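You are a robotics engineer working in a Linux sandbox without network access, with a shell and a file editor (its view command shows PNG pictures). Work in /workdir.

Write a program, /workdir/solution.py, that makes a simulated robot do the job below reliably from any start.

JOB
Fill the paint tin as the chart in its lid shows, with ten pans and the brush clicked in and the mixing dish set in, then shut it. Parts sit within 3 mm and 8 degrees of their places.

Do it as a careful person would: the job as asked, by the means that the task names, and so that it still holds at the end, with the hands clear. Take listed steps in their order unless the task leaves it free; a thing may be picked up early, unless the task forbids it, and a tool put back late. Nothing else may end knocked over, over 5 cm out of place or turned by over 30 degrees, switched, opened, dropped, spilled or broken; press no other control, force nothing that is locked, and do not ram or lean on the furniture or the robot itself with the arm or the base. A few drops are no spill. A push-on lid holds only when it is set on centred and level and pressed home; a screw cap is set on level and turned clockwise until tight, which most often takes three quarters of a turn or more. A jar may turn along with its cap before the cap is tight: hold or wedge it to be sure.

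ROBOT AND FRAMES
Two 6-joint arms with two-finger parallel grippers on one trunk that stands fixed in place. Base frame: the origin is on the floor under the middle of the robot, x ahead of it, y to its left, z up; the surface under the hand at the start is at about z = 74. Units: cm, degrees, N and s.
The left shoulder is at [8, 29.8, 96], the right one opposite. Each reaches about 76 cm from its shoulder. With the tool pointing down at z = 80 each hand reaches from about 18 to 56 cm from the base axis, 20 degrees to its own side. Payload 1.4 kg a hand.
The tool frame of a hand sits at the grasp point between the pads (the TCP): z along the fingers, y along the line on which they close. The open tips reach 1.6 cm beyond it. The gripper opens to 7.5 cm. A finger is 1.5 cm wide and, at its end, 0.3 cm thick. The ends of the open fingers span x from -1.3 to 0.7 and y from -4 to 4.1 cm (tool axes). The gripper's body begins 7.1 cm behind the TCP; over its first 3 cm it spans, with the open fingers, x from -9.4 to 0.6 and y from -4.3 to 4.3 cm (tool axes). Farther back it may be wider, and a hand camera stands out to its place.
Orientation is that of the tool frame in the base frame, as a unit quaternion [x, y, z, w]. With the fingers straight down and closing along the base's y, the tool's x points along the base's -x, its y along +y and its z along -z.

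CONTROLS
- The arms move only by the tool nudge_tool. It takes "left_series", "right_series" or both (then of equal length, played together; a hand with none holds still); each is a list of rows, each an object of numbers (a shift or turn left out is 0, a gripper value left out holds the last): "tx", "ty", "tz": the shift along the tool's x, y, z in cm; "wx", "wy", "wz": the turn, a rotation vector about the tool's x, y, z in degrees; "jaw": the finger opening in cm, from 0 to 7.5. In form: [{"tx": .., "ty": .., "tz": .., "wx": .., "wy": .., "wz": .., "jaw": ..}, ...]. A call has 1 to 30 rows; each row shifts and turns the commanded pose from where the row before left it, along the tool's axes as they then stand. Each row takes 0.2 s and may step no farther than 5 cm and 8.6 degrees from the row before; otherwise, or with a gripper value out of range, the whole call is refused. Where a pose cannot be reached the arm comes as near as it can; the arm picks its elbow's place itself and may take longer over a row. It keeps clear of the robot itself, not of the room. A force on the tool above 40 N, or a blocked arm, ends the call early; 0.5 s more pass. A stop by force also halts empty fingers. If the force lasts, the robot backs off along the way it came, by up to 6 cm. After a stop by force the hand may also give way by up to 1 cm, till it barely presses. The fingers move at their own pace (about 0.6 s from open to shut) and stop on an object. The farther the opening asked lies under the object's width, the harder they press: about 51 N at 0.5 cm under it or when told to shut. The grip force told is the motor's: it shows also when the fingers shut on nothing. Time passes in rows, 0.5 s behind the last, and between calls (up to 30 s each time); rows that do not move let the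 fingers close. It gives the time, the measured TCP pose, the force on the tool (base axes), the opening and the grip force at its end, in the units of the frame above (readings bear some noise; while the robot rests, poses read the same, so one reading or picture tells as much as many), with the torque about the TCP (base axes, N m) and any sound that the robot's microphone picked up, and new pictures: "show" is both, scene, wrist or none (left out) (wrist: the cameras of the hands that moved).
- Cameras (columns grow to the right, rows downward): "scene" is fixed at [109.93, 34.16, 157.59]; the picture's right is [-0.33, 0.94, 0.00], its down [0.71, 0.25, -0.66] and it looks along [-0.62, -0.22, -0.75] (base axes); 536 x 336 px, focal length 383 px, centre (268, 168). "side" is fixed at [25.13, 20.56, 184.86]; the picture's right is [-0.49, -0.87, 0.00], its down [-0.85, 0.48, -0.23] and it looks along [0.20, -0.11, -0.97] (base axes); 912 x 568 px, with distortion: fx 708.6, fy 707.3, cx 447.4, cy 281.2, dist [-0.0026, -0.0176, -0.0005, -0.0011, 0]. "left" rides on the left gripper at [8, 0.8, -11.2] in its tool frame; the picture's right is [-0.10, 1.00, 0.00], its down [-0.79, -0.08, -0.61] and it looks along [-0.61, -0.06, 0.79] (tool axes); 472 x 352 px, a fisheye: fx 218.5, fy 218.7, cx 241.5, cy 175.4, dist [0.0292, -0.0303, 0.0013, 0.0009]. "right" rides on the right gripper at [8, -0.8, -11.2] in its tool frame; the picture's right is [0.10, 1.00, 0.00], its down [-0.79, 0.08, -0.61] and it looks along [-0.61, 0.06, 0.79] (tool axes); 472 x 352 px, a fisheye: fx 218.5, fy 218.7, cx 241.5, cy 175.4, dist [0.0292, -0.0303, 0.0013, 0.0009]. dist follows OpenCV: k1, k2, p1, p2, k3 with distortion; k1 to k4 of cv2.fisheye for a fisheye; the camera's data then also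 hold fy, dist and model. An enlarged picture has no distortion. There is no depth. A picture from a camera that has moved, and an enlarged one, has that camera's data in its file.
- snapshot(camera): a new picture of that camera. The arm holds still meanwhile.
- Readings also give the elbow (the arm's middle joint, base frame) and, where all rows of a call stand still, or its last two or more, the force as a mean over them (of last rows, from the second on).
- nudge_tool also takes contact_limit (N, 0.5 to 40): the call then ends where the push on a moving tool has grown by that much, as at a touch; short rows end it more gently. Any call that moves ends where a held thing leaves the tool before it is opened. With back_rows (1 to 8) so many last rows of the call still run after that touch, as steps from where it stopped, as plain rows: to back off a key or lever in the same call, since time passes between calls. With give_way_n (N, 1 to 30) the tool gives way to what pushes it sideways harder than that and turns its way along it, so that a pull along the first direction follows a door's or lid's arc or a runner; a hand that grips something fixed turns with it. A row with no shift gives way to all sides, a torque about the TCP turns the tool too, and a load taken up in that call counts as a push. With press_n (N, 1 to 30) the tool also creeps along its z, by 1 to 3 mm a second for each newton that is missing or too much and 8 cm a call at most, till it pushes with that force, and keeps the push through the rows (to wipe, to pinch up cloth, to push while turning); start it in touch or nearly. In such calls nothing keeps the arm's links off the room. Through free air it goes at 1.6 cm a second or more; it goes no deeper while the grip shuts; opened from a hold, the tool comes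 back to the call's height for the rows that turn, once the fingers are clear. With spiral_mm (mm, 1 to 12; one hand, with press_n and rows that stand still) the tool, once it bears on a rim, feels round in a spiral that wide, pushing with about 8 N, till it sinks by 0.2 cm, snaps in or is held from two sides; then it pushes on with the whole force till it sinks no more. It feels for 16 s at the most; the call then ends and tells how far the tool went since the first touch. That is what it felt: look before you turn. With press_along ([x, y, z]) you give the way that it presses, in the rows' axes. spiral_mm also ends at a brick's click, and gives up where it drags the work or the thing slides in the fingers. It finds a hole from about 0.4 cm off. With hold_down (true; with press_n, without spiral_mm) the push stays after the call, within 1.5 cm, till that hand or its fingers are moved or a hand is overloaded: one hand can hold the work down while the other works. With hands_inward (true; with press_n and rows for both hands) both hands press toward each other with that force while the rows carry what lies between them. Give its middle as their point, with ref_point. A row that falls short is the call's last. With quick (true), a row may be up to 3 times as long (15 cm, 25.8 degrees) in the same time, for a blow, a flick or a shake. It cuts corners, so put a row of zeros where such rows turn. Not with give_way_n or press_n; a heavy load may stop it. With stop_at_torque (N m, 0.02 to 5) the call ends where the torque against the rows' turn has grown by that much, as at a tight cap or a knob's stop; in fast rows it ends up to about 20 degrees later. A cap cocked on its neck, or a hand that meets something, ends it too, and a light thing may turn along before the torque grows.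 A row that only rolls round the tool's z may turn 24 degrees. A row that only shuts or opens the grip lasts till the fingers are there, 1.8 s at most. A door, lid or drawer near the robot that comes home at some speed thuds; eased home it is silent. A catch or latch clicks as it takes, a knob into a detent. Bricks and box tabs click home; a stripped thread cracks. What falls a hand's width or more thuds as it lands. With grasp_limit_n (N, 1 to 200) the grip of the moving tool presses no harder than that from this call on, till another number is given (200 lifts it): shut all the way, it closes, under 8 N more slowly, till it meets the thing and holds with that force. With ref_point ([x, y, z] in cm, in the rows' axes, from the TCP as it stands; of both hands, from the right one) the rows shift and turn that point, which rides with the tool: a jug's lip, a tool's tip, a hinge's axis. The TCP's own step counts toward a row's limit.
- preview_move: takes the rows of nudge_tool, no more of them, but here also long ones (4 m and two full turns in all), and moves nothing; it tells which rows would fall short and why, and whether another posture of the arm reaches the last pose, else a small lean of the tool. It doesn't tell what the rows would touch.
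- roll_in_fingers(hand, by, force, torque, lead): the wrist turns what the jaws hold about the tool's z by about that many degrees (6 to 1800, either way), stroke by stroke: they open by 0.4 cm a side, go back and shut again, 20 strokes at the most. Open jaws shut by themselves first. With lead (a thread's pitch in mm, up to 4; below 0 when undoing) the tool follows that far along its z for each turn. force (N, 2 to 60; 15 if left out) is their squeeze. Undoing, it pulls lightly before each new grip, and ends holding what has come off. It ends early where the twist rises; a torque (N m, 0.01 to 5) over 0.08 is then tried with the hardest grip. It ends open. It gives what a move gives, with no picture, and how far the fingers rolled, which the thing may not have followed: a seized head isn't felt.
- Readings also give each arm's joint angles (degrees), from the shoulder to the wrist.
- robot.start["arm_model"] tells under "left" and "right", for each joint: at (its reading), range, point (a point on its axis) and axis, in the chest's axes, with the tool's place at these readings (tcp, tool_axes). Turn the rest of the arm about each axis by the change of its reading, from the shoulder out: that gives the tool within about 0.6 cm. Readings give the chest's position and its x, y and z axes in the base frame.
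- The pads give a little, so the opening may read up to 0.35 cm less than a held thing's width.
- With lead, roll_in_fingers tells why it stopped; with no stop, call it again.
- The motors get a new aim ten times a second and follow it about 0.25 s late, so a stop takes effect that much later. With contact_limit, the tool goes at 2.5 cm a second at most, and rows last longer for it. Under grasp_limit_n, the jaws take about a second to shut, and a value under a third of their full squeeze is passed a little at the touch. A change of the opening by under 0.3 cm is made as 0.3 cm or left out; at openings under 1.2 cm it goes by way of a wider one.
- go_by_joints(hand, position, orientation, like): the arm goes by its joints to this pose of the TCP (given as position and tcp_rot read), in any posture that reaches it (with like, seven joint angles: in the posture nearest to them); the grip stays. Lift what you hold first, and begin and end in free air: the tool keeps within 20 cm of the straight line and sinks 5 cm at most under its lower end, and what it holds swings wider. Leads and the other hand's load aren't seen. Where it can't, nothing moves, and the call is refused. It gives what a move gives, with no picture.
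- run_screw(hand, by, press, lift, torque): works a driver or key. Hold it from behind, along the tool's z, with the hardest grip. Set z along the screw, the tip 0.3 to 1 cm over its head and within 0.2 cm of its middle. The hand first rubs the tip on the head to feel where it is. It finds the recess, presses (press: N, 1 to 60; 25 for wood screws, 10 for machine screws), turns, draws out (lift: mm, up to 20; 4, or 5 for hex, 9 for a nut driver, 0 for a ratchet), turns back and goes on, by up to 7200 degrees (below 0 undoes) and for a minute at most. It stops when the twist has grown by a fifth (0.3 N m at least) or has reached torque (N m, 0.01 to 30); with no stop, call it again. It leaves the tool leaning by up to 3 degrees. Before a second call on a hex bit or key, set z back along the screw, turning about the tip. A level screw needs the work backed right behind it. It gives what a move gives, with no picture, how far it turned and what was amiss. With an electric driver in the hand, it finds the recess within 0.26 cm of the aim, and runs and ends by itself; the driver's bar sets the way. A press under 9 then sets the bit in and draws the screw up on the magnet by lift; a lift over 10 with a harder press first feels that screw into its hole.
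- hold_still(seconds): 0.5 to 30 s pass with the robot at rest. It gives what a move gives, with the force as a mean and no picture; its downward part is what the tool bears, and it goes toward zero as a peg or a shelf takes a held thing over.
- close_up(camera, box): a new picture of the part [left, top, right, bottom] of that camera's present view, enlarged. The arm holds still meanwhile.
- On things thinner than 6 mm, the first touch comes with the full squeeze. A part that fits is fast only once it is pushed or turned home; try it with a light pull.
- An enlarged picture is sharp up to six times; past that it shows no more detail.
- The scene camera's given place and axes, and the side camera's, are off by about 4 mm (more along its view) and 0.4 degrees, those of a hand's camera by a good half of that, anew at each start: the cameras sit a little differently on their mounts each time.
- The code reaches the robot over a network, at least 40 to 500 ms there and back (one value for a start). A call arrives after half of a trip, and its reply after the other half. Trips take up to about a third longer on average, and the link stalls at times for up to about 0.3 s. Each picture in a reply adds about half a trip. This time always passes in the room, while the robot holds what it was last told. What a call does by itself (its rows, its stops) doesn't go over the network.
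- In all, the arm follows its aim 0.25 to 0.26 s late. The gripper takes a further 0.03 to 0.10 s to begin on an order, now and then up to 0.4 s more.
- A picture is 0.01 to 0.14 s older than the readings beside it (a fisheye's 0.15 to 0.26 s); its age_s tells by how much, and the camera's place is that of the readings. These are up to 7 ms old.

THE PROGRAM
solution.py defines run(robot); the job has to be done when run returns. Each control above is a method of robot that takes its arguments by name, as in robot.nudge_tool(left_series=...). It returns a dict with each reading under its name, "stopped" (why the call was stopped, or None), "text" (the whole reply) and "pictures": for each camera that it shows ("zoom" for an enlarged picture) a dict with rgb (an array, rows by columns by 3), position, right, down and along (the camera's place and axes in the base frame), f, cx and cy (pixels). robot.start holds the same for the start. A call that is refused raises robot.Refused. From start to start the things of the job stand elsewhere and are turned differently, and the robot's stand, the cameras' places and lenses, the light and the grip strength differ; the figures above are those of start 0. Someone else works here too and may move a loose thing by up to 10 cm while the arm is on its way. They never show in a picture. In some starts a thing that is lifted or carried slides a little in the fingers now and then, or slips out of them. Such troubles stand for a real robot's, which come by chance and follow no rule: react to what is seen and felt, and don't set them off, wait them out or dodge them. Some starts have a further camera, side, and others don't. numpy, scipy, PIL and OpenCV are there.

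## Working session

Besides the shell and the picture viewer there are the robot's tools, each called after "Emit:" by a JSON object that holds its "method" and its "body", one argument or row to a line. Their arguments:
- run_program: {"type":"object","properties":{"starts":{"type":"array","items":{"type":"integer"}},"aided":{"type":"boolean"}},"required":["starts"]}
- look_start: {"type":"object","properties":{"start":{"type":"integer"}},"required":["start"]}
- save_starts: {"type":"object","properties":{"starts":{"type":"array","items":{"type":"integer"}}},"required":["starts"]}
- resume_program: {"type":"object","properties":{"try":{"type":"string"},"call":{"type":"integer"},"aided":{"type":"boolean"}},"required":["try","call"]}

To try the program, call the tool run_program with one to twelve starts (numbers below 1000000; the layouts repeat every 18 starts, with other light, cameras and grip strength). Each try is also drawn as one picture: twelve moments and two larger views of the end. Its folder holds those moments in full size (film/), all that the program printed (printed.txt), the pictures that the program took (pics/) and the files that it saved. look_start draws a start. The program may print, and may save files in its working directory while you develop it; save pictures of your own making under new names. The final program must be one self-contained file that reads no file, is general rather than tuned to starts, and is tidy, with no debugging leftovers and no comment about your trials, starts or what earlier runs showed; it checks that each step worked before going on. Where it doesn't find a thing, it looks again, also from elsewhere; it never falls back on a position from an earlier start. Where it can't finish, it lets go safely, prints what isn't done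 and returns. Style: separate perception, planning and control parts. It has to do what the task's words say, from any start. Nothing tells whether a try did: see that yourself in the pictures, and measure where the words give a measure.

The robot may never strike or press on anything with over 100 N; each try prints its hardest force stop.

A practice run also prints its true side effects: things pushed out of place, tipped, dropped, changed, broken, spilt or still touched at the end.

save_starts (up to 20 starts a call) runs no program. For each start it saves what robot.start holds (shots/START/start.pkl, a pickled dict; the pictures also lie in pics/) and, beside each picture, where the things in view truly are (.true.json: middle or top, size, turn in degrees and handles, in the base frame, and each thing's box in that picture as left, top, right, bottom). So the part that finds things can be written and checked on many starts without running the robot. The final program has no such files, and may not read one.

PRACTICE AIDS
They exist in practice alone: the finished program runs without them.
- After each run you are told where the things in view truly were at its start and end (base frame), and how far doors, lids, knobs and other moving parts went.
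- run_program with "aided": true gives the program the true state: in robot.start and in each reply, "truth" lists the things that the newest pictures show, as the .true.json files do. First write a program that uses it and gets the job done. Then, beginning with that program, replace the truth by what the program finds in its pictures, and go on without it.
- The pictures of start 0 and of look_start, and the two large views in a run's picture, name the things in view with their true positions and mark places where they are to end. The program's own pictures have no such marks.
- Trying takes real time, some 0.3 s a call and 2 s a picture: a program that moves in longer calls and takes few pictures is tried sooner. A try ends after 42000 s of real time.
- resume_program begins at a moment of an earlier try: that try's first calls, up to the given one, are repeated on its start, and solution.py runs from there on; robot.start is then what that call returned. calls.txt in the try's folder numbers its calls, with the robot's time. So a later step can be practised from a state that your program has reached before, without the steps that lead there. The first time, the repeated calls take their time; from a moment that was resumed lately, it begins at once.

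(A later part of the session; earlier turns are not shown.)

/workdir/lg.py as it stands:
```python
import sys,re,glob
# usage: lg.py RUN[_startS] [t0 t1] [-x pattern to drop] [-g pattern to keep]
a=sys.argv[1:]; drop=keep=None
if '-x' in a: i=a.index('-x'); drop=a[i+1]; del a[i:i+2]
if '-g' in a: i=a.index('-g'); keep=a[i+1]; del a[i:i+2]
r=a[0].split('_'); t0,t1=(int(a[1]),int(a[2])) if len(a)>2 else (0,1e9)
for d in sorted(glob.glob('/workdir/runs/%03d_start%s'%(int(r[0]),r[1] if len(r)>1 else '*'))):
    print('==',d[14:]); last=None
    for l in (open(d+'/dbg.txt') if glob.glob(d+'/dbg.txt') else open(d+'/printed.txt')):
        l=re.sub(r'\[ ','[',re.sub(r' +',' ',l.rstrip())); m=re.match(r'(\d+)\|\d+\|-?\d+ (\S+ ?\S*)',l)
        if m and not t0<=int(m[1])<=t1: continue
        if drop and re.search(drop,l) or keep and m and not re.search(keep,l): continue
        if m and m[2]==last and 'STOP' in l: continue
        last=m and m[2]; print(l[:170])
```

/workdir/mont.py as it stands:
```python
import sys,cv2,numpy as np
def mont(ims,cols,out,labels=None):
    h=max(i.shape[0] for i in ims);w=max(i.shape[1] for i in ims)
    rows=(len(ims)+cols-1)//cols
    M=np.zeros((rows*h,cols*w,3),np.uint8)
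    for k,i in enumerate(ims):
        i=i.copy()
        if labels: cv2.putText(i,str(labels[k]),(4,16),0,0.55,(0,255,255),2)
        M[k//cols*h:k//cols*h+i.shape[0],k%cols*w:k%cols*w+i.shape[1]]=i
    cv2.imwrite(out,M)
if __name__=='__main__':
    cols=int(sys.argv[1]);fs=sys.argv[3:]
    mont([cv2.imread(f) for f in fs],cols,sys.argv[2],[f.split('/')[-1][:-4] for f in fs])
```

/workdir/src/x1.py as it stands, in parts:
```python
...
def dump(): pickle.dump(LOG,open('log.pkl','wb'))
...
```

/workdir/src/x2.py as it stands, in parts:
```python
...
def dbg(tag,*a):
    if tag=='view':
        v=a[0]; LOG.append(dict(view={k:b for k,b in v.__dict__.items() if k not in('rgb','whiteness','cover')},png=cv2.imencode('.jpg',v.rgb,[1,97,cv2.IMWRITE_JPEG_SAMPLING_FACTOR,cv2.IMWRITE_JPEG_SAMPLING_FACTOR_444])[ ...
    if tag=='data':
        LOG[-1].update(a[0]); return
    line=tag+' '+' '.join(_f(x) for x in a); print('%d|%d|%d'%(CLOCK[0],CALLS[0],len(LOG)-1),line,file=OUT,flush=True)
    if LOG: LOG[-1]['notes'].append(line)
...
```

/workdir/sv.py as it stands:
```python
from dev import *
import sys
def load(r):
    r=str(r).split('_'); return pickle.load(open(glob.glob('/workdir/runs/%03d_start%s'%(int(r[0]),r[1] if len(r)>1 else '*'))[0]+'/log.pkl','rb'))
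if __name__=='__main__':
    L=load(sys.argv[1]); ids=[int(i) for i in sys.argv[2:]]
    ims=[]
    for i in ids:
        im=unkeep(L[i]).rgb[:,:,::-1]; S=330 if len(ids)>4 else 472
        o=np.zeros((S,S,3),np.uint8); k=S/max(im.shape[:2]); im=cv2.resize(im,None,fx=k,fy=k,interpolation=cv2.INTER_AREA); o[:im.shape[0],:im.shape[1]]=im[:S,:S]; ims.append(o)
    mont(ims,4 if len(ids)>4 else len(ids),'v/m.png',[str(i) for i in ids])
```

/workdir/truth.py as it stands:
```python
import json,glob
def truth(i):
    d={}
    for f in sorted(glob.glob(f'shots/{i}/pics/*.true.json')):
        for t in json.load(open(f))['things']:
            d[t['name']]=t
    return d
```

```bash
cd /workdir; cat src/e_parts.py | sed -n '1,12p;50,257p;287,320p'
```

```text
# =============================================================================
# Perception: finding the parts and telling their colours
# =============================================================================

# Each paint's colour as a share of the white beside it.
PAINTS = {"yellow": (1.0, 0.85, 0.14), "orange": (1.0, 0.55, 0.14), "red": (0.86, 0.12, 0.17),
          "pink": (0.98, 0.46, 0.73), "purple": (0.5, 0.23, 0.71), "blue": (0.18, 0.36, 0.8),
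          "teal": (0.08, 0.69, 0.72), "green": (0.26, 0.66, 0.15), "brown": (0.54, 0.3, 0.12),
          "black": (0.13, 0.13, 0.14), "grey": (0.62, 0.65, 0.68), "white": (1.0, 1.0, 0.98)}
GLARES = np.linspace(0.0, 0.75, 16)[:, None] ** 2


def colour_costs(colour):
    """How badly each paint explains a colour, allowing for shade and for glare that pales it."""
    costs = []
    for paint in PAINTS.values():
        options = np.sqrt((1.0 - GLARES) * np.square(paint) + GLARES)
        gains = options @ colour / np.sum(options ** 2, 1)
        misses = np.linalg.norm(options * gains[:, None] - colour, axis=1)
        shades = np.log(gains + 1e-3) / np.where(gains < 1.0, 0.2, 0.1)
        costs.append(np.min((misses / 0.06) ** 2 + shades ** 2 + 2.5 * np.log1p(GLARES[:, 0] / 0.08)))
    return np.array(costs)


def face_points(half_x, half_y, z):
    x, y = np.meshgrid(np.linspace(-half_x, half_x, 5), np.linspace(-half_y, half_y, 7))
    return np.column_stack([x.ravel(), y.ravel(), np.full(x.size, z)])


def lighter_half(colours):
    return np.maximum(colours[np.argsort(colours.sum(1))[len(colours) // 2:]].mean(0), 1.0)


def paint_name(view, pan):
    """The name of the paint in a pan at this pose."""
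    paint = np.median(view.colours(view.project(apply(pan, face_points(0.55, 1.1, 0.47)))), 0)
    rim = np.concatenate([np.linspace(a, b, 8) for a, b, _ in rectangle_sides([0, 0, 0.5], 0.9, 1.45, 0.2)])
    white = lighter_half(view.colours(view.project(apply(pan, rim))))
    return list(PAINTS)[int(np.argmin(colour_costs(paint / white)))]


def chart_costs(view, fit):
    """For each of CELLS, how badly each paint explains its patch in the lid; None if out of sight."""
    costs = []
    for x, y in CELLS:
        patch = fit.pose @ lid_frame(fit.extra[0]) @ shift(x, LID_Y + y, CHART_Z)
        inside = apply(patch, face_points(0.55, 1.2, 0.0))
        beside = np.concatenate([apply(patch, face_points(0.6, 0.05, 0.0) + [0, end, 0]) for end in (-2.0, 2.0)])
        seen = view.in_sight(inside), view.in_sight(beside)
        if min(seen[0].mean(), seen[1].mean()) < 0.4:
            costs.append(None)
            continue
        colours, whites = (view.colours(view.project(points[keep])) for points, keep in zip((inside, beside), seen))
        costs.append(colour_costs(np.median(colours, 0) / lighter_half(whites)))
    return costs


def read_chart(view, fit):
    """The paint that the chart shows for each of CELLS; None if that is unclear."""
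    costs = chart_costs(view, fit)
    if fit.share < 0.85 or fit.count < 270 or any(cost is None for cost in costs):
        return None
    cells, paints = linear_sum_assignment(costs)
    return [list(PAINTS)[i] for i in paints] if np.array(costs)[cells, paints].max() < 18 else None


def shows_chart(view, fit, chart):
    """Whether most patches in sight have the colours that they should have at this fit."""
    if chart is None:
        return True
    agree = [list(PAINTS)[int(cost.argmin())] == name
             for name, cost in zip(chart, chart_costs(view, fit)) if cost is not None]
    return sum(agree) >= 0.5 * len(agree)


def paint_outlines(view, scale):
    """Corners of four-sided patches, as large as a pan's paint, that a white rim encloses."""
    white = cv2.GaussianBlur(view.rgb.min(axis=2), (0, 0), 0.7).astype(np.float32)
    size = int(0.8 * scale) | 1
    white /= cv2.blur(cv2.dilate(white, np.ones((size, size))), (size, size)) + 1.0
    rgb = cv2.GaussianBlur(view.rgb, (0, 0), 0.7).astype(np.float32)
    greyness = rgb.min(axis=2) / (rgb.max(axis=2) + 15.0)
    masks = [white < level for level in (0.35, 0.45, 0.55, 0.65, 0.73, 0.8, 0.87)]
    masks += [greyness < level for level in (0.35, 0.5, 0.65)]
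    found = []
    for mask in masks:
        for contour in cv2.findContours(mask.astype(np.uint8), cv2.RETR_LIST, cv2.CHAIN_APPROX_SIMPLE)[0]:
            area = -cv2.contourArea(contour, oriented=True)
            if not 0.6 < area / scale ** 2 < 9.0:
                continue
            hull = cv2.convexHull(contour)
            if area < 0.88 * cv2.contourArea(hull) or len(hull) < 4:
                continue
            corners = cv2.approxPolyN(hull, 4).reshape(-1, 2).astype(np.float32)
            if (area > 0.88 * cv2.contourArea(corners) and view.shows(corners).all()
                    and all(length(corners.mean(0) - c.mean(0)) > 0.1 * scale for c in found)):
                found.append(corners)
    return found


def poses_from_outline(view, corners):
    """The poses of a pan that put its paint's corners at these pixels."""
    rays = view.rays(corners)
    ahead = unit(rays.mean(0))
    across = unit(np.cross(view.pose[:3, 1], ahead))
    camera = pose(np.column_stack([across, np.cross(ahead, across), ahead]), view.position)
    rays = rays @ camera[:3, :3]
    flat = rays[:, :2] / rays[:, 2:]
    if cv2.contourArea(flat.astype(np.float32), oriented=True) > 0:
        flat = flat[::-1]
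    model = np.array([[1, 1, 0], [-1, 1, 0], [-1, -1, 0], [1, -1, 0]]) * np.r_[PAINT_HALF, 0]
    poses = []
    for first in (0, 1):
        _, turns, shifts, _ = cv2.solvePnPGeneric(model, np.roll(flat, first, 0), np.eye(3), None,
                                                  flags=cv2.SOLVEPNP_IPPE)
        poses += [camera @ pose(cv2.Rodrigues(r)[0], t.ravel()) @ shift(z=-PAN_HALF[2])
                  for r, t in zip(turns, shifts) if np.isfinite(r).all()]
    return poses


def fit_block(view, model, guess, reaches=(0.15, 0.1, 0.06, 0.04, 0.03)):
    return fit_edges([(view, model)], guess, [1, 1, 1, 15, 15, 15], reaches)


def at_height(view, part_pose, height):
    """Whether a part's distance suits a part that lies at about this height."""
    return abs(part_pose[2, 3] - height) < 1.0 + 0.09 * length(part_pose[:3, 3] - view.position)


def find_pans(view, near):
    """The pans whose paint shows in an enlarged picture of the surroundings of a point."""
    parts = []
    for corners in paint_outlines(view, view.scale_at(near)):
        fits = [fit_block(view, pan_edges, guess) for guess in poses_from_outline(view, corners)
                if abs(guess[2, 3] - near[2]) < 0.25 * length(near - view.position)]
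        parts += [Part(paint_name(view, fit.pose), fit.pose, fit.share + 0.1 * (fit.pose[2, 2] - 1))
                  for fit in fits if fit.count > 60 and at_height(view, fit.pose, near[2])]
    return best_apart([part for part in parts if part.share > 0.55])


def best_apart(parts):
    """Of parts that claim the same place, the ones that fit best."""
    kept = []
    for part in sorted(parts, key=lambda part: -part.share):
        if all(part.apart(other.position) > 1.4 for other in kept):
            kept.append(part)
    return kept


def patches(view, mask, height, least):
    """Middle, yaw of the short side and sizes of the patches of a mask, laid on a level plane."""
    found = []
    for contour in cv2.findContours(mask.astype(np.uint8), cv2.RETR_EXTERNAL, cv2.CHAIN_APPROX_SIMPLE)[0]:
        points = view.onto_plane(contour[:, 0], shift(z=height))[:, :2].astype(np.float32)
        if len(points) > 3 and cv2.contourArea(points) > least:
            middle, (a, b), yaw = cv2.minAreaRect(points)
            found.append((np.r_[middle, height], yaw if a < b else yaw + 90, min(a, b), max(a, b)))
    return found


def white_patches(view, near):
    white = cv2.GaussianBlur(view.rgb.min(axis=2), (0, 0), 1.5).astype(np.float32)
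    ground, top = np.median(white[view.cover == 0]), np.percentile(white, 99.8)
    masks = [cv2.morphologyEx((white > ground + level * (top - ground)).astype(np.uint8), cv2.MORPH_OPEN,
                              np.ones((5, 5))) for level in (0.3, 0.6)]
    return [patch for mask in masks for patch in patches(view, mask, near[2] + 0.3, 1.2)]


COARSE = (0.7, 0.5, 0.35, 0.2, 0.1, 0.06, 0.04)


def dish_sights(view, dish):
    """The view for the dish's border, and with its light tones spread out for the wells."""
    top = np.percentile(view.sample(view.whiteness, view.project(apply(dish, face_points(1.3, 4.0, 0.55)))), 85)
    light = view.in_channel((view.whiteness / max(top, 0.05) - 0.55) / 0.5)
    return [(view, dish_edges), (light, lambda eye, _: WELL_EDGES)]


def fit_dish(view, guess, spread=(1, 1, 1, 5, 5, 10), reaches=COARSE):
    border = fit_edges([(view, dish_edges)], guess, spread, reaches[:-2])
    return fit_edges(dish_sights(view, border.pose), border.pose, spread, (0.2, 0.12, 0.08, 0.05))


def find_dish(view, near):
    """The dish, as a list of one or none."""
    fits = [fit_dish(view, pose(turn([0, 0, yaw]), middle - 0.3 * UP))
            for middle, yaw, short, long in white_patches(view, near) if 7.0 < long < 11.0 and 2.0 < short < 5.5]
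    return best_apart([Part("dish", fit.pose, fit.share) for fit in fits
                       if fit.share > 0.6 and fit.count > 90 and at_height(view, fit.pose, near[2])])[:1]


LIES = [spin(x=180), spin(y=90), spin(y=-90), spin(x=90), spin(x=-90)]


def find_toppled(view, near, known):
    """Pans that lie on a side or face down, among the white patches of a picture."""
    parts = []
    for middle, yaw, short, long in white_patches(view, near):
        if long > 5.0 or any(part.distance(middle) < 0.7 for part in known):
            continue
        for lie, angle in itertools.product(LIES, (0, 90)):
            guess = pose(turn([0, 0, yaw + angle]), middle - 0.3 * UP) @ lie
            facing = unit(apply(inverse(guess), view.position))[2] > 0.2
            fit = fit_edges([(view, pan_edges if facing else pan_outline)], guess,
                            [0.7, 0.7, 0.7, 6, 6, 6], COARSE[1:])
            if fit.share > 0.7 and fit.count > 25 and at_height(view, fit.pose, near[2]):
                parts.append(Part(paint_name(view, fit.pose) if facing else "blank", fit.pose, fit.share))
    return best_apart(parts)


def brush_sights(view):
    """The view measured by the handle's red, the ferrule's gold and the hair's brown, each with its edges."""
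    r, g, b = np.moveaxis(view.rgb.astype(np.float32), 2, 0)
    red = (r - 2.2 * g + 0.8 * np.minimum(b, g)) / (r + 20) / 0.6
    gold = (g - 0.5 * r - 0.8 * b) / (g + 30) / 0.25 + 0.3
    brown = 1.0 - b / (np.percentile(b, 85) + 10.0)
    return [(view.in_channel(red), handle_edges), (view.in_channel(gold), ferrule_edges),
            (view.in_channel(gold).uncovered(), ferrule_ends), (view.in_channel(brown), hair_edges)]


def find_parts(view, near):
    """All the parts in an enlarged picture of the surroundings of a point."""
    parts = find_dish(view, near) + find_brush(view, near)
    parts += [pan for pan in find_pans(view, near) if all(part.distance(pan.position) > 0.3 for part in parts)]
    return parts + find_toppled(view, near, parts)


def find_spots(view):
    """Places on the table where something small stands out from its ground, the plainest first."""
    cell, span = 0.3, 45.0
    plane = shift(*view.position[:2], LYING_Z)
    image, seen = view.plan_view(plane, (-span, span), (-span, span), cell)
    lab = cv2.cvtColor(image, cv2.COLOR_RGB2LAB)
    ground = cv2.medianBlur(lab, 27).astype(np.float32)
    change = lab - ground
    change[..., 0] *= np.where(change[..., 0] > 0, 0.6, 0.3)
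    strength = cv2.GaussianBlur(np.linalg.norm(change, axis=2), (0, 0), 1.5)
    grain = cv2.medianBlur(np.minimum(10 * strength, 255).astype(np.uint8), 35) / 10
    strength *= cv2.erode(seen.astype(np.uint8), np.ones((5, 5))) / (1.5 + grain)
    peaks = (strength == cv2.dilate(strength, np.ones((13, 13)))) & (strength > 1.5)
    rows, columns = np.nonzero(peaks)
    order = np.argsort(-strength[peaks])
    places = np.column_stack([columns * cell - span, rows * cell - span, 0 * rows])[order]
    return list(zip(apply(plane, places), strength[peaks][order]))


def clutter(view, part):
    """How sharply the ground's colour changes round a part's place. Soft shadows count for little."""
    x, y, _ = part.half + [1.8, 1.3, 0.0]
    image, seen = view.plan_view(part.pose, (-x, x), (-y, y), 0.15)
    tones = np.log(cv2.medianBlur(image, 5) + np.float32(20.0))
    change = cv2.morphologyEx(tones, cv2.MORPH_GRADIENT, np.ones((3, 3))).max(axis=2)
    inner = cv2.erode(seen.astype(np.uint8), np.ones((7, 7))) > 0
    return float(change[inner].max()) if inner.mean() > 0.25 else np.inf
```

Emit:
{"method": "save_starts", "body": {
  "starts": [200,201,202,203,204,205,206,207,208,209,210,211,212,213,214,215,216,217,218,219]
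}}

```text
shots/200: start.pkl, pics/000_scene.true.json, pics/000_right.true.json, pics/000_left.true.json, pics/000_side.true.json
shots/201: start.pkl, pics/000_scene.true.json, pics/000_right.true.json, pics/000_left.true.json, pics/000_side.true.json
shots/202: start.pkl, pics/000_scene.true.json, pics/000_right.true.json, pics/000_left.true.json, pics/000_side.true.json
shots/203: start.pkl, pics/000_scene.true.json, pics/000_right.true.json, pics/000_left.true.json, pics/000_side.true.json
shots/204: start.pkl, pics/000_scene.true.json, pics/000_right.true.json, pics/000_left.true.json, pics/000_side.true.json
shots/205: start.pkl, pics/000_scene.true.json, pics/000_right.true.json, pics/000_left.true.json, pics/000_side.true.json
shots/206: start.pkl, pics/000_scene.true.json, pics/000_right.true.json, pics/000_left.true.json, pics/000_side.true.json
shots/207: start.pkl, pics/000_scene.true.json, pics/000_right.true.json, pics/000_left.true.json, pics/000_side.true.json
shots/208: start.pkl, pics/000_scene.true.json, pics/000_right.true.json, pics/000_left.true.json, pics/000_side.true.json
shots/209: start.pkl, pics/000_scene.true.json, pics/000_right.true.json, pics/000_left.true.json, pics/000_side.true.json
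shots/210: start.pkl, pics/000_scene.true.json, pics/000_right.true.json, pics/000_left.true.json, pics/000_side.true.json
shots/211: start.pkl, pics/000_scene.true.json, pics/000_right.true.json, pics/000_left.true.json, pics/000_side.true.json
shots/212: start.pkl, pics/000_scene.true.json, pics/000_right.true.json, pics/000_left.true.json, pics/000_side.true.json
shots/213: start.pkl, pics/000_scene.true.json, pics/000_right.true.json, pics/000_left.true.json, pics/000_side.true.json
shots/214: start.pkl, pics/000_scene.true.json, pics/000_right.true.json, pics/000_left.true.json, pics/000_side.true.json
shots/215: start.pkl, pics/000_scene.true.json, pics/000_right.true.json, pics/000_left.true.json, pics/000_side.true.json
shots/216: start.pkl, pics/000_scene.true.json, pics/000_right.true.json, pics/000_left.true.json, pics/000_side.true.json
shots/217: start.pkl, pics/000_scene.true.json, pics/000_right.true.json, pics/000_left.true.json, pics/000_side.true.json
shots/218: start.pkl, pics/000_scene.true.json, pics/000_right.true.json, pics/000_left.true.json, pics/000_side.true.json
shots/219: start.pkl, pics/000_scene.true.json, pics/000_right.true.json, pics/000_left.true.json, pics/000_side.true.json
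```

Emit:
{"method": "save_starts", "body": {
  "starts": [220,221,222,223,224,225,226,227,228,229,230,231,232,233,234,235,236,237,238,239]
}}

```text
shots/220: start.pkl, pics/000_scene.true.json, pics/000_right.true.json, pics/000_left.true.json, pics/000_side.true.json
shots/221: start.pkl, pics/000_scene.true.json, pics/000_right.true.json, pics/000_left.true.json, pics/000_side.true.json
shots/222: start.pkl, pics/000_scene.true.json, pics/000_right.true.json, pics/000_left.true.json, pics/000_side.true.json
shots/223: start.pkl, pics/000_scene.true.json, pics/000_right.true.json, pics/000_left.true.json, pics/000_side.true.json
shots/224: start.pkl, pics/000_scene.true.json, pics/000_right.true.json, pics/000_left.true.json, pics/000_side.true.json
shots/225: start.pkl, pics/000_scene.true.json, pics/000_right.true.json, pics/000_left.true.json, pics/000_side.true.json
shots/226: start.pkl, pics/000_scene.true.json, pics/000_right.true.json, pics/000_left.true.json, pics/000_side.true.json
shots/227: start.pkl, pics/000_scene.true.json, pics/000_right.true.json, pics/000_left.true.json, pics/000_side.true.json
shots/228: start.pkl, pics/000_scene.true.json, pics/000_right.true.json, pics/000_left.true.json, pics/000_side.true.json
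shots/229: start.pkl, pics/000_scene.true.json, pics/000_right.true.json, pics/000_left.true.json, pics/000_side.true.json
shots/230: start.pkl, pics/000_scene.true.json, pics/000_right.true.json, pics/000_left.true.json, pics/000_side.true.json
shots/231: start.pkl, pics/000_scene.true.json, pics/000_right.true.json, pics/000_left.true.json, pics/000_side.true.json
shots/232: start.pkl, pics/000_scene.true.json, pics/000_right.true.json, pics/000_left.true.json, pics/000_side.true.json
shots/233: start.pkl, pics/000_scene.true.json, pics/000_right.true.json, pics/000_left.true.json, pics/000_side.true.json
shots/234: start.pkl, pics/000_scene.true.json, pics/000_right.true.json, pics/000_left.true.json, pics/000_side.true.json
shots/235: start.pkl, pics/000_scene.true.json, pics/000_right.true.json, pics/000_left.true.json, pics/000_side.true.json
shots/236: start.pkl, pics/000_scene.true.json, pics/000_right.true.json, pics/000_left.true.json, pics/000_side.true.json
shots/237: start.pkl, pics/000_scene.true.json, pics/000_right.true.json, pics/000_left.true.json, pics/000_side.true.json
shots/238: start.pkl, pics/000_scene.true.json, pics/000_right.true.json, pics/000_left.true.json, pics/000_side.true.json
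shots/239: start.pkl, pics/000_scene.true.json, pics/000_right.true.json, pics/000_left.true.json, pics/000_side.true.json
```

Emit:
{"method": "save_starts", "body": {
  "starts": [240,241,242,243,244,245,246,247,248,249,250,251,252,253,254,255,256,257,258,259]
}}

```text
shots/240: start.pkl, pics/000_scene.true.json, pics/000_right.true.json, pics/000_left.true.json, pics/000_side.true.json
shots/241: start.pkl, pics/000_scene.true.json, pics/000_right.true.json, pics/000_left.true.json, pics/000_side.true.json
shots/242: start.pkl, pics/000_scene.true.json, pics/000_right.true.json, pics/000_left.true.json, pics/000_side.true.json
shots/243: start.pkl, pics/000_scene.true.json, pics/000_right.true.json, pics/000_left.true.json, pics/000_side.true.json
shots/244: start.pkl, pics/000_scene.true.json, pics/000_right.true.json, pics/000_left.true.json, pics/000_side.true.json
shots/245: start.pkl, pics/000_scene.true.json, pics/000_right.true.json, pics/000_left.true.json, pics/000_side.true.json
shots/246: start.pkl, pics/000_scene.true.json, pics/000_right.true.json, pics/000_left.true.json, pics/000_side.true.json
shots/247: start.pkl, pics/000_scene.true.json, pics/000_right.true.json, pics/000_left.true.json, pics/000_side.true.json
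shots/248: start.pkl, pics/000_scene.true.json, pics/000_right.true.json, pics/000_left.true.json, pics/000_side.true.json
shots/249: start.pkl, pics/000_scene.true.json, pics/000_right.true.json, pics/000_left.true.json, pics/000_side.true.json
shots/250: start.pkl, pics/000_scene.true.json, pics/000_right.true.json, pics/000_left.true.json, pics/000_side.true.json
shots/251: start.pkl, pics/000_scene.true.json, pics/000_right.true.json, pics/000_left.true.json, pics/000_side.true.json
shots/252: start.pkl, pics/000_scene.true.json, pics/000_right.true.json, pics/000_left.true.json, pics/000_side.true.json
shots/253: start.pkl, pics/000_scene.true.json, pics/000_right.true.json, pics/000_left.true.json, pics/000_side.true.json
shots/254: start.pkl, pics/000_scene.true.json, pics/000_right.true.json, pics/000_left.true.json, pics/000_side.true.json
shots/255: start.pkl, pics/000_scene.true.json, pics/000_right.true.json, pics/000_left.true.json, pics/000_side.true.json
shots/256: start.pkl, pics/000_scene.true.json, pics/000_right.true.json, pics/000_left.true.json, pics/000_side.true.json
shots/257: start.pkl, pics/000_scene.true.json, pics/000_right.true.json, pics/000_left.true.json, pics/000_side.true.json
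shots/258: start.pkl, pics/000_scene.true.json, pics/000_right.true.json, pics/000_left.true.json, pics/000_side.true.json
shots/259: start.pkl, pics/000_scene.true.json, pics/000_right.true.json, pics/000_left.true.json, pics/000_side.true.json
```

```bash
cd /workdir
cat > t54.py <<'E'
from dev import *
rows=[]
for s in list(range(18))+list(range(200,260)):
    st=pickle.load(open(f'shots/{s}/start.pkl','rb'))
    for h in('left','right'):
        rgb=st['pictures'][h]['rgb']; H,W=rgb.shape[:2]
        yy,xx=np.mgrid[:H,:W]; m=(np.hypot(xx-241,yy-175)<190)
        g=rgb.astype(float).mean(2)
        # finger body patch
        fing=np.median(rgb[225:245,200:280].reshape(-1,3),0)
        lap=cv2.Laplacian(cv2.GaussianBlur(g,(0,0),.5),cv2.CV_64F)
        rows.append((s,h,np.median(g[m]),np.mean(g[m]),np.percentile(rgb.max(2)[m],90),(rgb.max(2)[m]>252).mean(),g[:8,:8].std(),*fing))
for h in('left','right'):
    R=sorted([r for r in rows if r[1]==h],key=lambda r:-r[4]-100*r[5])
    print(h,'p90max',' '.join('%d:%.0f/%.2f'%(r[0],r[4],r[5]) for r in R))
pickle.dump(rows,open('expo.pkl','wb'))
E
python3 t54.py
```

```text
left p90max 7:255/0.33 10:255/0.13 222:254/0.12 224:254/0.11 15:247/0.06 227:242/0.05 243:240/0.03 14:238/0.00 214:237/0.00 3:231/0.00 240:228/0.01 17:228/0.01 5:227/0.01 204:225/0.01 13:226/0.00 255:225/0.00 249:225/0.00 219:224/0.00 254:223/0.00 9:223/0.00 205:223/0.00 235:221/0.00 215:221/0.00 251:221/0.00 234:219/0.00 8:219/0.00 256:219/0.00 4:218/0.00 247:218/0.00 12:212/0.00 209:211/0.00 252:211/0.00 202:210/0.00 11:209/0.00 244:209/0.00 230:207/0.00 216:205/0.00 200:204/0.00 2:204/0.00 217:204/0.00 210:203/0.00 233:203/0.00 258:203/0.00 242:202/0.00 220:200/0.00 218:200/0.00 221:200/0.00 231:200/0.00 259:199/0.00 246:199/0.00 203:197/0.00 257:197/0.00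 212:196/0.00 207:196/0.00 211:196/0.00 213:196/0.00 237:196/0.00 253:195/0.00 1:195/0.00 232:195/0.00 248:195/0.00 250:193/0.00 6:192/0.00 236:192/0.00 0:191/0.00 206:190/0.00 229:190/0.00 201:189/0.00 225:188/0.00 238:187/0.00 16:186/0.00 239:185/0.00 223:180/0.00 241:180/0.00 228:179/0.00 245:174/0.00 226:172/0.00 208:155/0.00
right p90max 211:255/0.21 249:248/0.07 203:246/0.07 252:236/0.03 14:233/0.01 227:230/0.00 257:227/0.02 245:224/0.01 1:224/0.00 224:223/0.00 10:221/0.00 9:221/0.00 243:221/0.00 219:217/0.00 222:216/0.00 2:215/0.00 12:215/0.00 205:215/0.00 7:214/0.00 239:213/0.01 215:212/0.00 258:211/0.01 15:211/0.00 0:211/0.00 225:210/0.00 200:210/0.00 235:210/0.00 214:209/0.00 216:209/0.00 237:207/0.00 229:205/0.00 251:205/0.00 4:204/0.00 11:204/0.00 247:204/0.00 5:202/0.00 231:201/0.00 16:201/0.00 208:200/0.00 254:200/0.00 246:200/0.00 255:199/0.00 256:199/0.00 250:198/0.00 226:197/0.00 6:196/0.00 13:196/0.00 220:195/0.00 240:195/0.00 206:194/0.00 17:194/0.00 204:193/0.00 201:193/0.00 3:193/0.00 210:193/0.00 230:190/0.00 233:190/0.00 8:190/0.00 221:189/0.00 232:188/0.00 244:185/0.00 202:184/0.00 217:184/0.00 228:184/0.00 223:182/0.00 209:181/0.00 242:181/0.00 218:180/0.00 207:179/0.00 212:178/0.00 213:178/0.00 236:178/0.00 259:178/0.00 253:177/0.00 234:176/0.00 241:174/0.00 248:169/0.00 238:145/0.00
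```

```bash
cd /workdir; python3 lg.py 40_9 155 1143 -g 'PART|plan|take|gripped|held|sunk|DONE|set down|heard|seated' | cut -c1-120 | awk '/take/{t=$0;next} /gripped/{print t} {print}' | awk '{if($2=="held" && p=="held" && $3>"(0.9") next; p=$2; print}' | head -120
```

```text
== 040_start9
155|96|36 seated yellow (1.00 [0.11 -0.04 0.09 0.22 -0.03 0.1 ])
155|96|36 DONE yellow True True
155|96|36 PART orange 0 orange [61.69 -9.23 75.76]
168|101|37 plan 1.36 25 0.00 3.00 True
215|121|41 take (0.70 1.84 [0.03 -0.03 0.23 0.49 -0.04 0.1 ])
217|122|41 gripped 2.89 55.60
229|129|43 held (1.00 [-0. -0.01 0. 0. -0. -0.22])
369|208|76 sunk 0.77 0.79 [-6.7 -4.2 3.2] False
377|214|79 held (0.95 [0.14 0.02 0.06 0.24 -2.08 0.33])
466|263|97 set down [51.41 -4.87 75.86] [-4.2 -2.4 5.5]
472|267|97 PART orange 1 orange [51.41 -4.87 75.86]
484|272|98 plan 1.41 25 0.00 3.00 True
505|281|100 take (0.82 0.44 [-0.11 -0.07 -0.01 -0.44 -0.4 -0.15])
507|282|100 gripped 2.89 55.20
519|289|102 held (0.92 [-0.03 0.02 0.06 0.2 1.15 0.28])
538|301|108 sunk 0.22 0.22 [-6.4 3.4 2.3] False
546|307|111 held (1.00 [-0. 0. -0. 0.01 -0. -0.03])
581|326|119 sunk 0.19 0.22 [-5.7 2.3 2. ] False
588|332|122 held (0.98 [0.02 -0. -0.01 0.03 -0.06 0.03])
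621|352|132 sunk 0.20 0.21 [-5.4 2.8 3.3] False
629|358|135 held (1.00 [0. 0. 0. 0.02 0. 0.01])
639|365|139 sunk 0.20 0.21 [-5.3 2.4 2.3] False
647|371|142 held (1.00 [0. 0. 0. 0.02 0. -0. ])
685|393|152 sunk 0.18 0.21 [-4. 2.5 2.9] False
693|399|155 held (0.97 [0.06 -0. -0.03 0.06 -0.19 0.08])
726|416|161 sunk 0.10 0.17 [-5. 2.2 4.5] False
731|419|161 heard: snap
738|425|163 seated orange (1.00 [0.09 -0.05 0.1 0.18 0.11 0.22])
738|425|163 DONE orange True True
738|425|163 PART red 0 red [53.24 40.91 76.47]
747|428|164 plan 0.14 4 0.00 3.00 True
761|435|166 take (0.93 0.75 [-0.16 0.06 0.1 0.14 -0.03 -0.03])
763|436|166 gripped 2.89 54.80
777|443|168 held (0.81 [-0. 0. -0. -0.01 -0. 0.02])
805|458|174 sunk 0.18 0.25 [-6.6 4.9 2.8] False
812|464|177 held (1.00 [0. 0. 0. -0.01 0. -0.02])
826|474|183 sunk 0.19 0.24 [-5.1 3.6 2.8] False
834|480|186 held (0.89 [0.01 -0. 0. -0.32 0.05 -0.19])
873|499|192 sunk 0.18 0.25 [-7.2 3.1 2.4] False
881|505|195 held (1.00 [0. 0. 0. -0. -0. 0.01])
911|521|201 sunk 0.49 1.05 [0.4 -0.5 6.1] False
919|527|204 held (1.00 [0. 0. 0. 0. 0. -0.01])
965|552|214 sunk 0.42 1.07 [-5.6 2.1 5.1] False
973|558|217 held (0.95 [-0.04 0. 0. 0.01 1.77 -0.15])
1017|582|227 sunk 0.35 1.01 [-7. 3.6 5. ] False
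1025|588|230 held (1.00 [0. 0. 0. 0. 0. -0.])
1032|594|234 sunk 0.22 0.27 [-5.8 3.3 1.8] False
1064|614|239 set down [51.59 37.15 75.36] [-7.5 -1.9 6.2]
1071|618|239 PART red 1 red [51.59 37.15 75.36]
1074|621|240 plan 0.20 4 0.00 3.00 True
1081|625|242 take (0.93 0.54 [-0.13 -0.11 0.03 -0.2 0.18 0.05])
1083|626|242 gripped 2.89 55.00
1097|633|244 held (1.00 [-0. 0. -0. -0.01 -0. 0. ])
1130|650|250 sunk 0.04 0.15 [3.4 -2.4 3.2] False
1136|653|250 heard: snap
1143|659|252 seated red (0.98 [0.06 -0.03 0.1 0.71 -0.41 -0.34])
1143|659|252 DONE red True True
1143|659|252 PART pink 0 pink [43.55 -5.35 75.35]
```

```bash
cd /workdir; cat > t55.py <<'E'
import glob,re,collections
rows=[]
for d in sorted(glob.glob('runs/03[129]_*')+glob.glob('runs/04*')):
    try: L=[re.sub(r'^\S+ ','',l).split() for l in open(d+'/dbg.txt') if l.strip()]
    except: continue
    name=None
    for i,w in enumerate(L):
        if not w: continue
        if w[0]=='PART': name=w[1]
        if w[0]=='sunk' and name not in('brush','dish'):
            a,h=float(w[1]),float(w[2]); out='retry'; poked=False
            for u in L[i+1:]:
                if not u: continue
                if u[0] in('sunk','line','PART'): break
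                if u[0]=='poke': poked=True
                if u[0]=='DONE': out=('poke' if poked else 'ok') if u[3]=='True' else 'FAIL'; break
            rows.append((a,h,out,d[5:]))
print(collections.Counter(r[2] for r in rows))
for o in('poke','FAIL','retry'):
    print(o,' '.join('%.2f/%.2f%s'%(a,h,'*'*(d=='040_start7')) for a,h,oo,d in sorted(rows,key=lambda r:r[1]) if oo==o))
import numpy as np
A=np.array([r[:2] for r in rows if r[2]=='ok']); print('ok',np.percentile(A,[5,25,50,75,95,100],axis=0).T)
E
python3 t55.py; python3 lg.py 40_9 519 640 | cut -c1-110
```

```text
Counter({'ok': 86, 'retry': 61, 'poke': 21, 'FAIL': 3})
poke 0.07/0.09 0.01/0.11 0.04/0.12 0.01/0.13 0.03/0.14 0.04/0.15 0.05/0.15 0.12/0.15* 0.04/0.16 0.16/0.16* 0.02/0.17 0.05/0.17 0.06/0.18 0.06/0.19 0.02/0.20 0.03/0.20 0.07/0.21 0.03/0.22 0.05/0.25 0.03/0.27 0.10/0.33
FAIL 0.15/0.06* 0.16/0.07* 0.07/0.25
retry 0.28/-0.12 0.25/-0.10 0.31/-0.04 0.31/-0.03 0.30/-0.03 0.30/-0.02 0.32/-0.02 0.18/0.02* 0.24/0.02* 0.22/0.03* 0.23/0.03* 0.17/0.06* 0.25/0.06* 0.20/0.07 0.18/0.07* 0.23/0.07* 0.21/0.08* 0.18/0.11* 0.21/0.12* 0.18/0.13* 0.21/0.15* 0.32/0.19 0.20/0.21 0.20/0.21 0.18/0.21 0.23/0.21 0.16/0.22 0.17/0.22 0.16/0.22 0.22/0.22 0.19/0.22 0.19/0.24 0.18/0.25 0.18/0.25 0.22/0.27 0.27/0.32 0.19/0.38 0.19/0.39 0.16/0.39 0.11/0.39 0.13/0.40 0.20/0.40 0.26/0.43 0.13/0.43 0.27/0.46 0.18/0.47 0.26/0.49 0.16/0.50 0.23/0.51 0.43/0.53 0.77/0.79 0.35/1.01 0.49/1.05 0.56/1.06 0.42/1.07 0.48/1.11 0.62/1.12 0.53/1.12 0.60/1.12 0.61/1.12 0.54/1.12
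ok [[0.0125 0.04   0.06   0.09   0.1475 0.16  ]
 [0.0825 0.13   0.155  0.18   0.2275 0.39  ]]
== 040_start9
519|288|101 line up 0.31
519|289|102 held (0.92 [-0.03 0.02 0.06 0.2 1.15 0.28])
519|290|103 see tin (0.99 292 [-0.05 0.13 -0.11 0.3 0. 0.19] [0.09])
523|291|103 line up 0.05
523|292|104 held (1.00 [-0. -0. -0. 0. -0. -0.01])
523|293|105 see tin (0.99 292 [-0.02 0.03 -0. -0.15 0.03 -0.04] [0.32])
527|294|105 line up 0.15
529|295|105 line up 0.10
532|296|105 line up 0.13
535|297|105 line up 0.05
535|298|106 held (1.00 [-0. 0. -0. 0.01 -0. -0.02])
535|299|107 see tin (0.99 293 [0.03 0.01 0.02 0.05 -0.02 0.02] [0.26])
538|301|108 see tin (0.96 297 [-0.22 0.12 -0.02 -0.19 0.03 -0.07] [0.58])
538|301|108 sunk 0.22 0.22 [-6.4 3.4 2.3] False
540|303|109 see tin (0.96 296 [0.04 -0.05 0.07 -0.11 0.02 0.04] [0.63])
543|305|110 see tin (0.99 299 [-0.07 -0.09 0.13 0.03 0.02 -0.03] [0.41])
543|305|110 pull 0.58 0.43
546|306|110 line up 0.09
546|307|111 held (1.00 [-0. 0. -0. 0.01 -0. -0.03])
546|308|112 see tin (1.00 292 [0.13 -0.03 -0.19 0.36 -0.02 0.16] [0.18])
550|309|112 line up 0.08
553|310|112 line up 0.19
556|311|112 line up 0.04
556|312|113 held (1.00 [-0. -0. -0. 0.01 -0. -0.03])
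556|313|114 see tin (0.99 295 [0.01 0.01 -0.01 -0.15 -0. -0.07] [0.33])
560|314|114 line up 0.14
563|315|114 line up 0.09
565|316|114 line up 0.11
568|317|114 line up 0.10
568|318|115 held (1.00 [-0. 0. -0. 0.02 -0. -0.02])
568|319|116 see tin (1.00 299 [0. 0.01 0.02 0.06 -0.05 -0. ] [0.26])
572|320|116 line up 0.17
575|321|116 line up 0.12
577|322|116 line up 0.08
577|323|117 held (1.00 [-0. -0. -0. 0.02 -0. -0.02])
577|324|118 see tin (0.99 295 [-0.05 0.02 -0. -0.07 0.05 -0. ] [0.35])
581|326|119 see tin (0.96 296 [-0.15 0.09 -0.03 -0.11 -0.04 -0.19] [0.53])
581|326|119 sunk 0.19 0.22 [-5.7 2.3 2. ] False
582|328|120 see tin (0.95 296 [-0.02 -0.04 0.08 -0.09 0.04 0.01] [0.59])
585|330|121 see tin (1.00 301 [0.04 -0.11 0.15 0.05 -0.02 0.04] [0.34])
585|330|121 pull 0.62 0.46
588|331|121 line up 0.05
588|332|122 held (0.98 [0.02 -0. -0.01 0.03 -0.06 0.03])
588|333|123 see tin (1.00 292 [0.05 -0.03 -0.2 0.1 0.07 0.13] [0.44])
592|334|123 line up 0.06
595|335|123 line up 0.10
598|336|123 line up 0.16
601|337|123 line up 0.06
601|338|124 held (1.00 [0. -0. 0. 0.02 0. -0.02])
601|339|125 see tin (0.99 294 [0. 0.04 0. 0.06 -0.04 -0.04] [0.34])
605|340|125 line up 0.13
607|341|125 line up 0.09
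610|342|125 line up 0.05
610|343|126 held (1.00 [0. -0. 0. 0.02 0. -0.01])
610|344|127 see tin (0.99 298 [0.03 0.01 0. -0. -0.03 -0.03] [0.32])
614|345|127 line up 0.05
614|346|128 held (1.00 [-0. 0. -0. 0.01 -0. -0.01])
614|347|129 see tin (0.99 297 [-0.01 -0.01 -0.01 0.04 -0.01 0.01] [0.29])
618|348|129 line up 0.03
618|349|130 held (1.00 [0. -0. 0. 0.02 0. 0.01])
618|350|131 see tin (1.00 294 [0. -0.01 -0.01 0.09 0.02 0.03] [0.2])
621|352|132 see tin (0.96 294 [-0.2 0.1 -0.01 -0.25 -0.02 0.02] [0.56])
621|352|132 sunk 0.20 0.21 [-5.4 2.8 3.3] False
623|354|133 see tin (0.96 296 [0.01 -0.02 0.07 -0.03 0.02 -0. ] [0.52])
626|356|134 see tin (0.99 299 [-0.05 -0.08 0.14 -0.03 0.04 -0.02] [0.35])
626|356|134 pull 0.84 0.69
629|357|134 line up 0.12
629|358|135 held (1.00 [0. 0. 0. 0.02 0. 0.01])
629|359|136 see tin (0.99 289 [0.14 -0.06 -0.2 0.22 0. 0.21] [0.29])
633|360|136 line up 0.20
636|361|136 line up 0.04
636|362|137 held (1.00 [0. -0. 0. 0.02 0. 0.01])
636|363|138 see tin (0.99 297 [-0. 0.05 0.03 -0.13 -0.01 -0.07] [0.41])
639|365|139 see tin (0.95 295 [-0.17 0.09 -0.02 -0.05 -0.03 -0.05] [0.56])
639|365|139 sunk 0.20 0.21 [-5.3 2.4 2.3] False
```

```bash
cd /workdir; cat crop.py; python3 crop.py 40_9:107:240,130,70 40_9:108:240,130,70 40_9:132:240,130,70 40_9:161:240,130,70 40_9:174:240,130,70 40_9:250:240,130,70
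```

```text
from dev import *
from sv import load
import sys
# crop.py RUN_start:idx[:cx,cy,half] ...  -> enlarged crops
ims=[]; cache={}
for a in sys.argv[1:]:
    p=a.split(':'); L=cache.get(p[0]) or cache.setdefault(p[0],load(p[0])); im=unkeep(L[int(p[1])]).rgb[:,:,::-1]
    if len(p)>2:
        x,y,h=map(int,p[2].split(',')); im=im[max(y-h,0):y+h,max(x-h,0):x+h]
    k=440/max(im.shape[:2]); im=cv2.resize(im,None,fx=k,fy=k,interpolation=cv2.INTER_CUBIC); o=np.zeros((440,440,3),np.uint8); o[:im.shape[0],:im.shape[1]]=im[:440,:440]
    ims.append((255*(o/255)**0.75).astype(np.uint8))
mont(ims,3,'v/m.png',sys.argv[1:])
```

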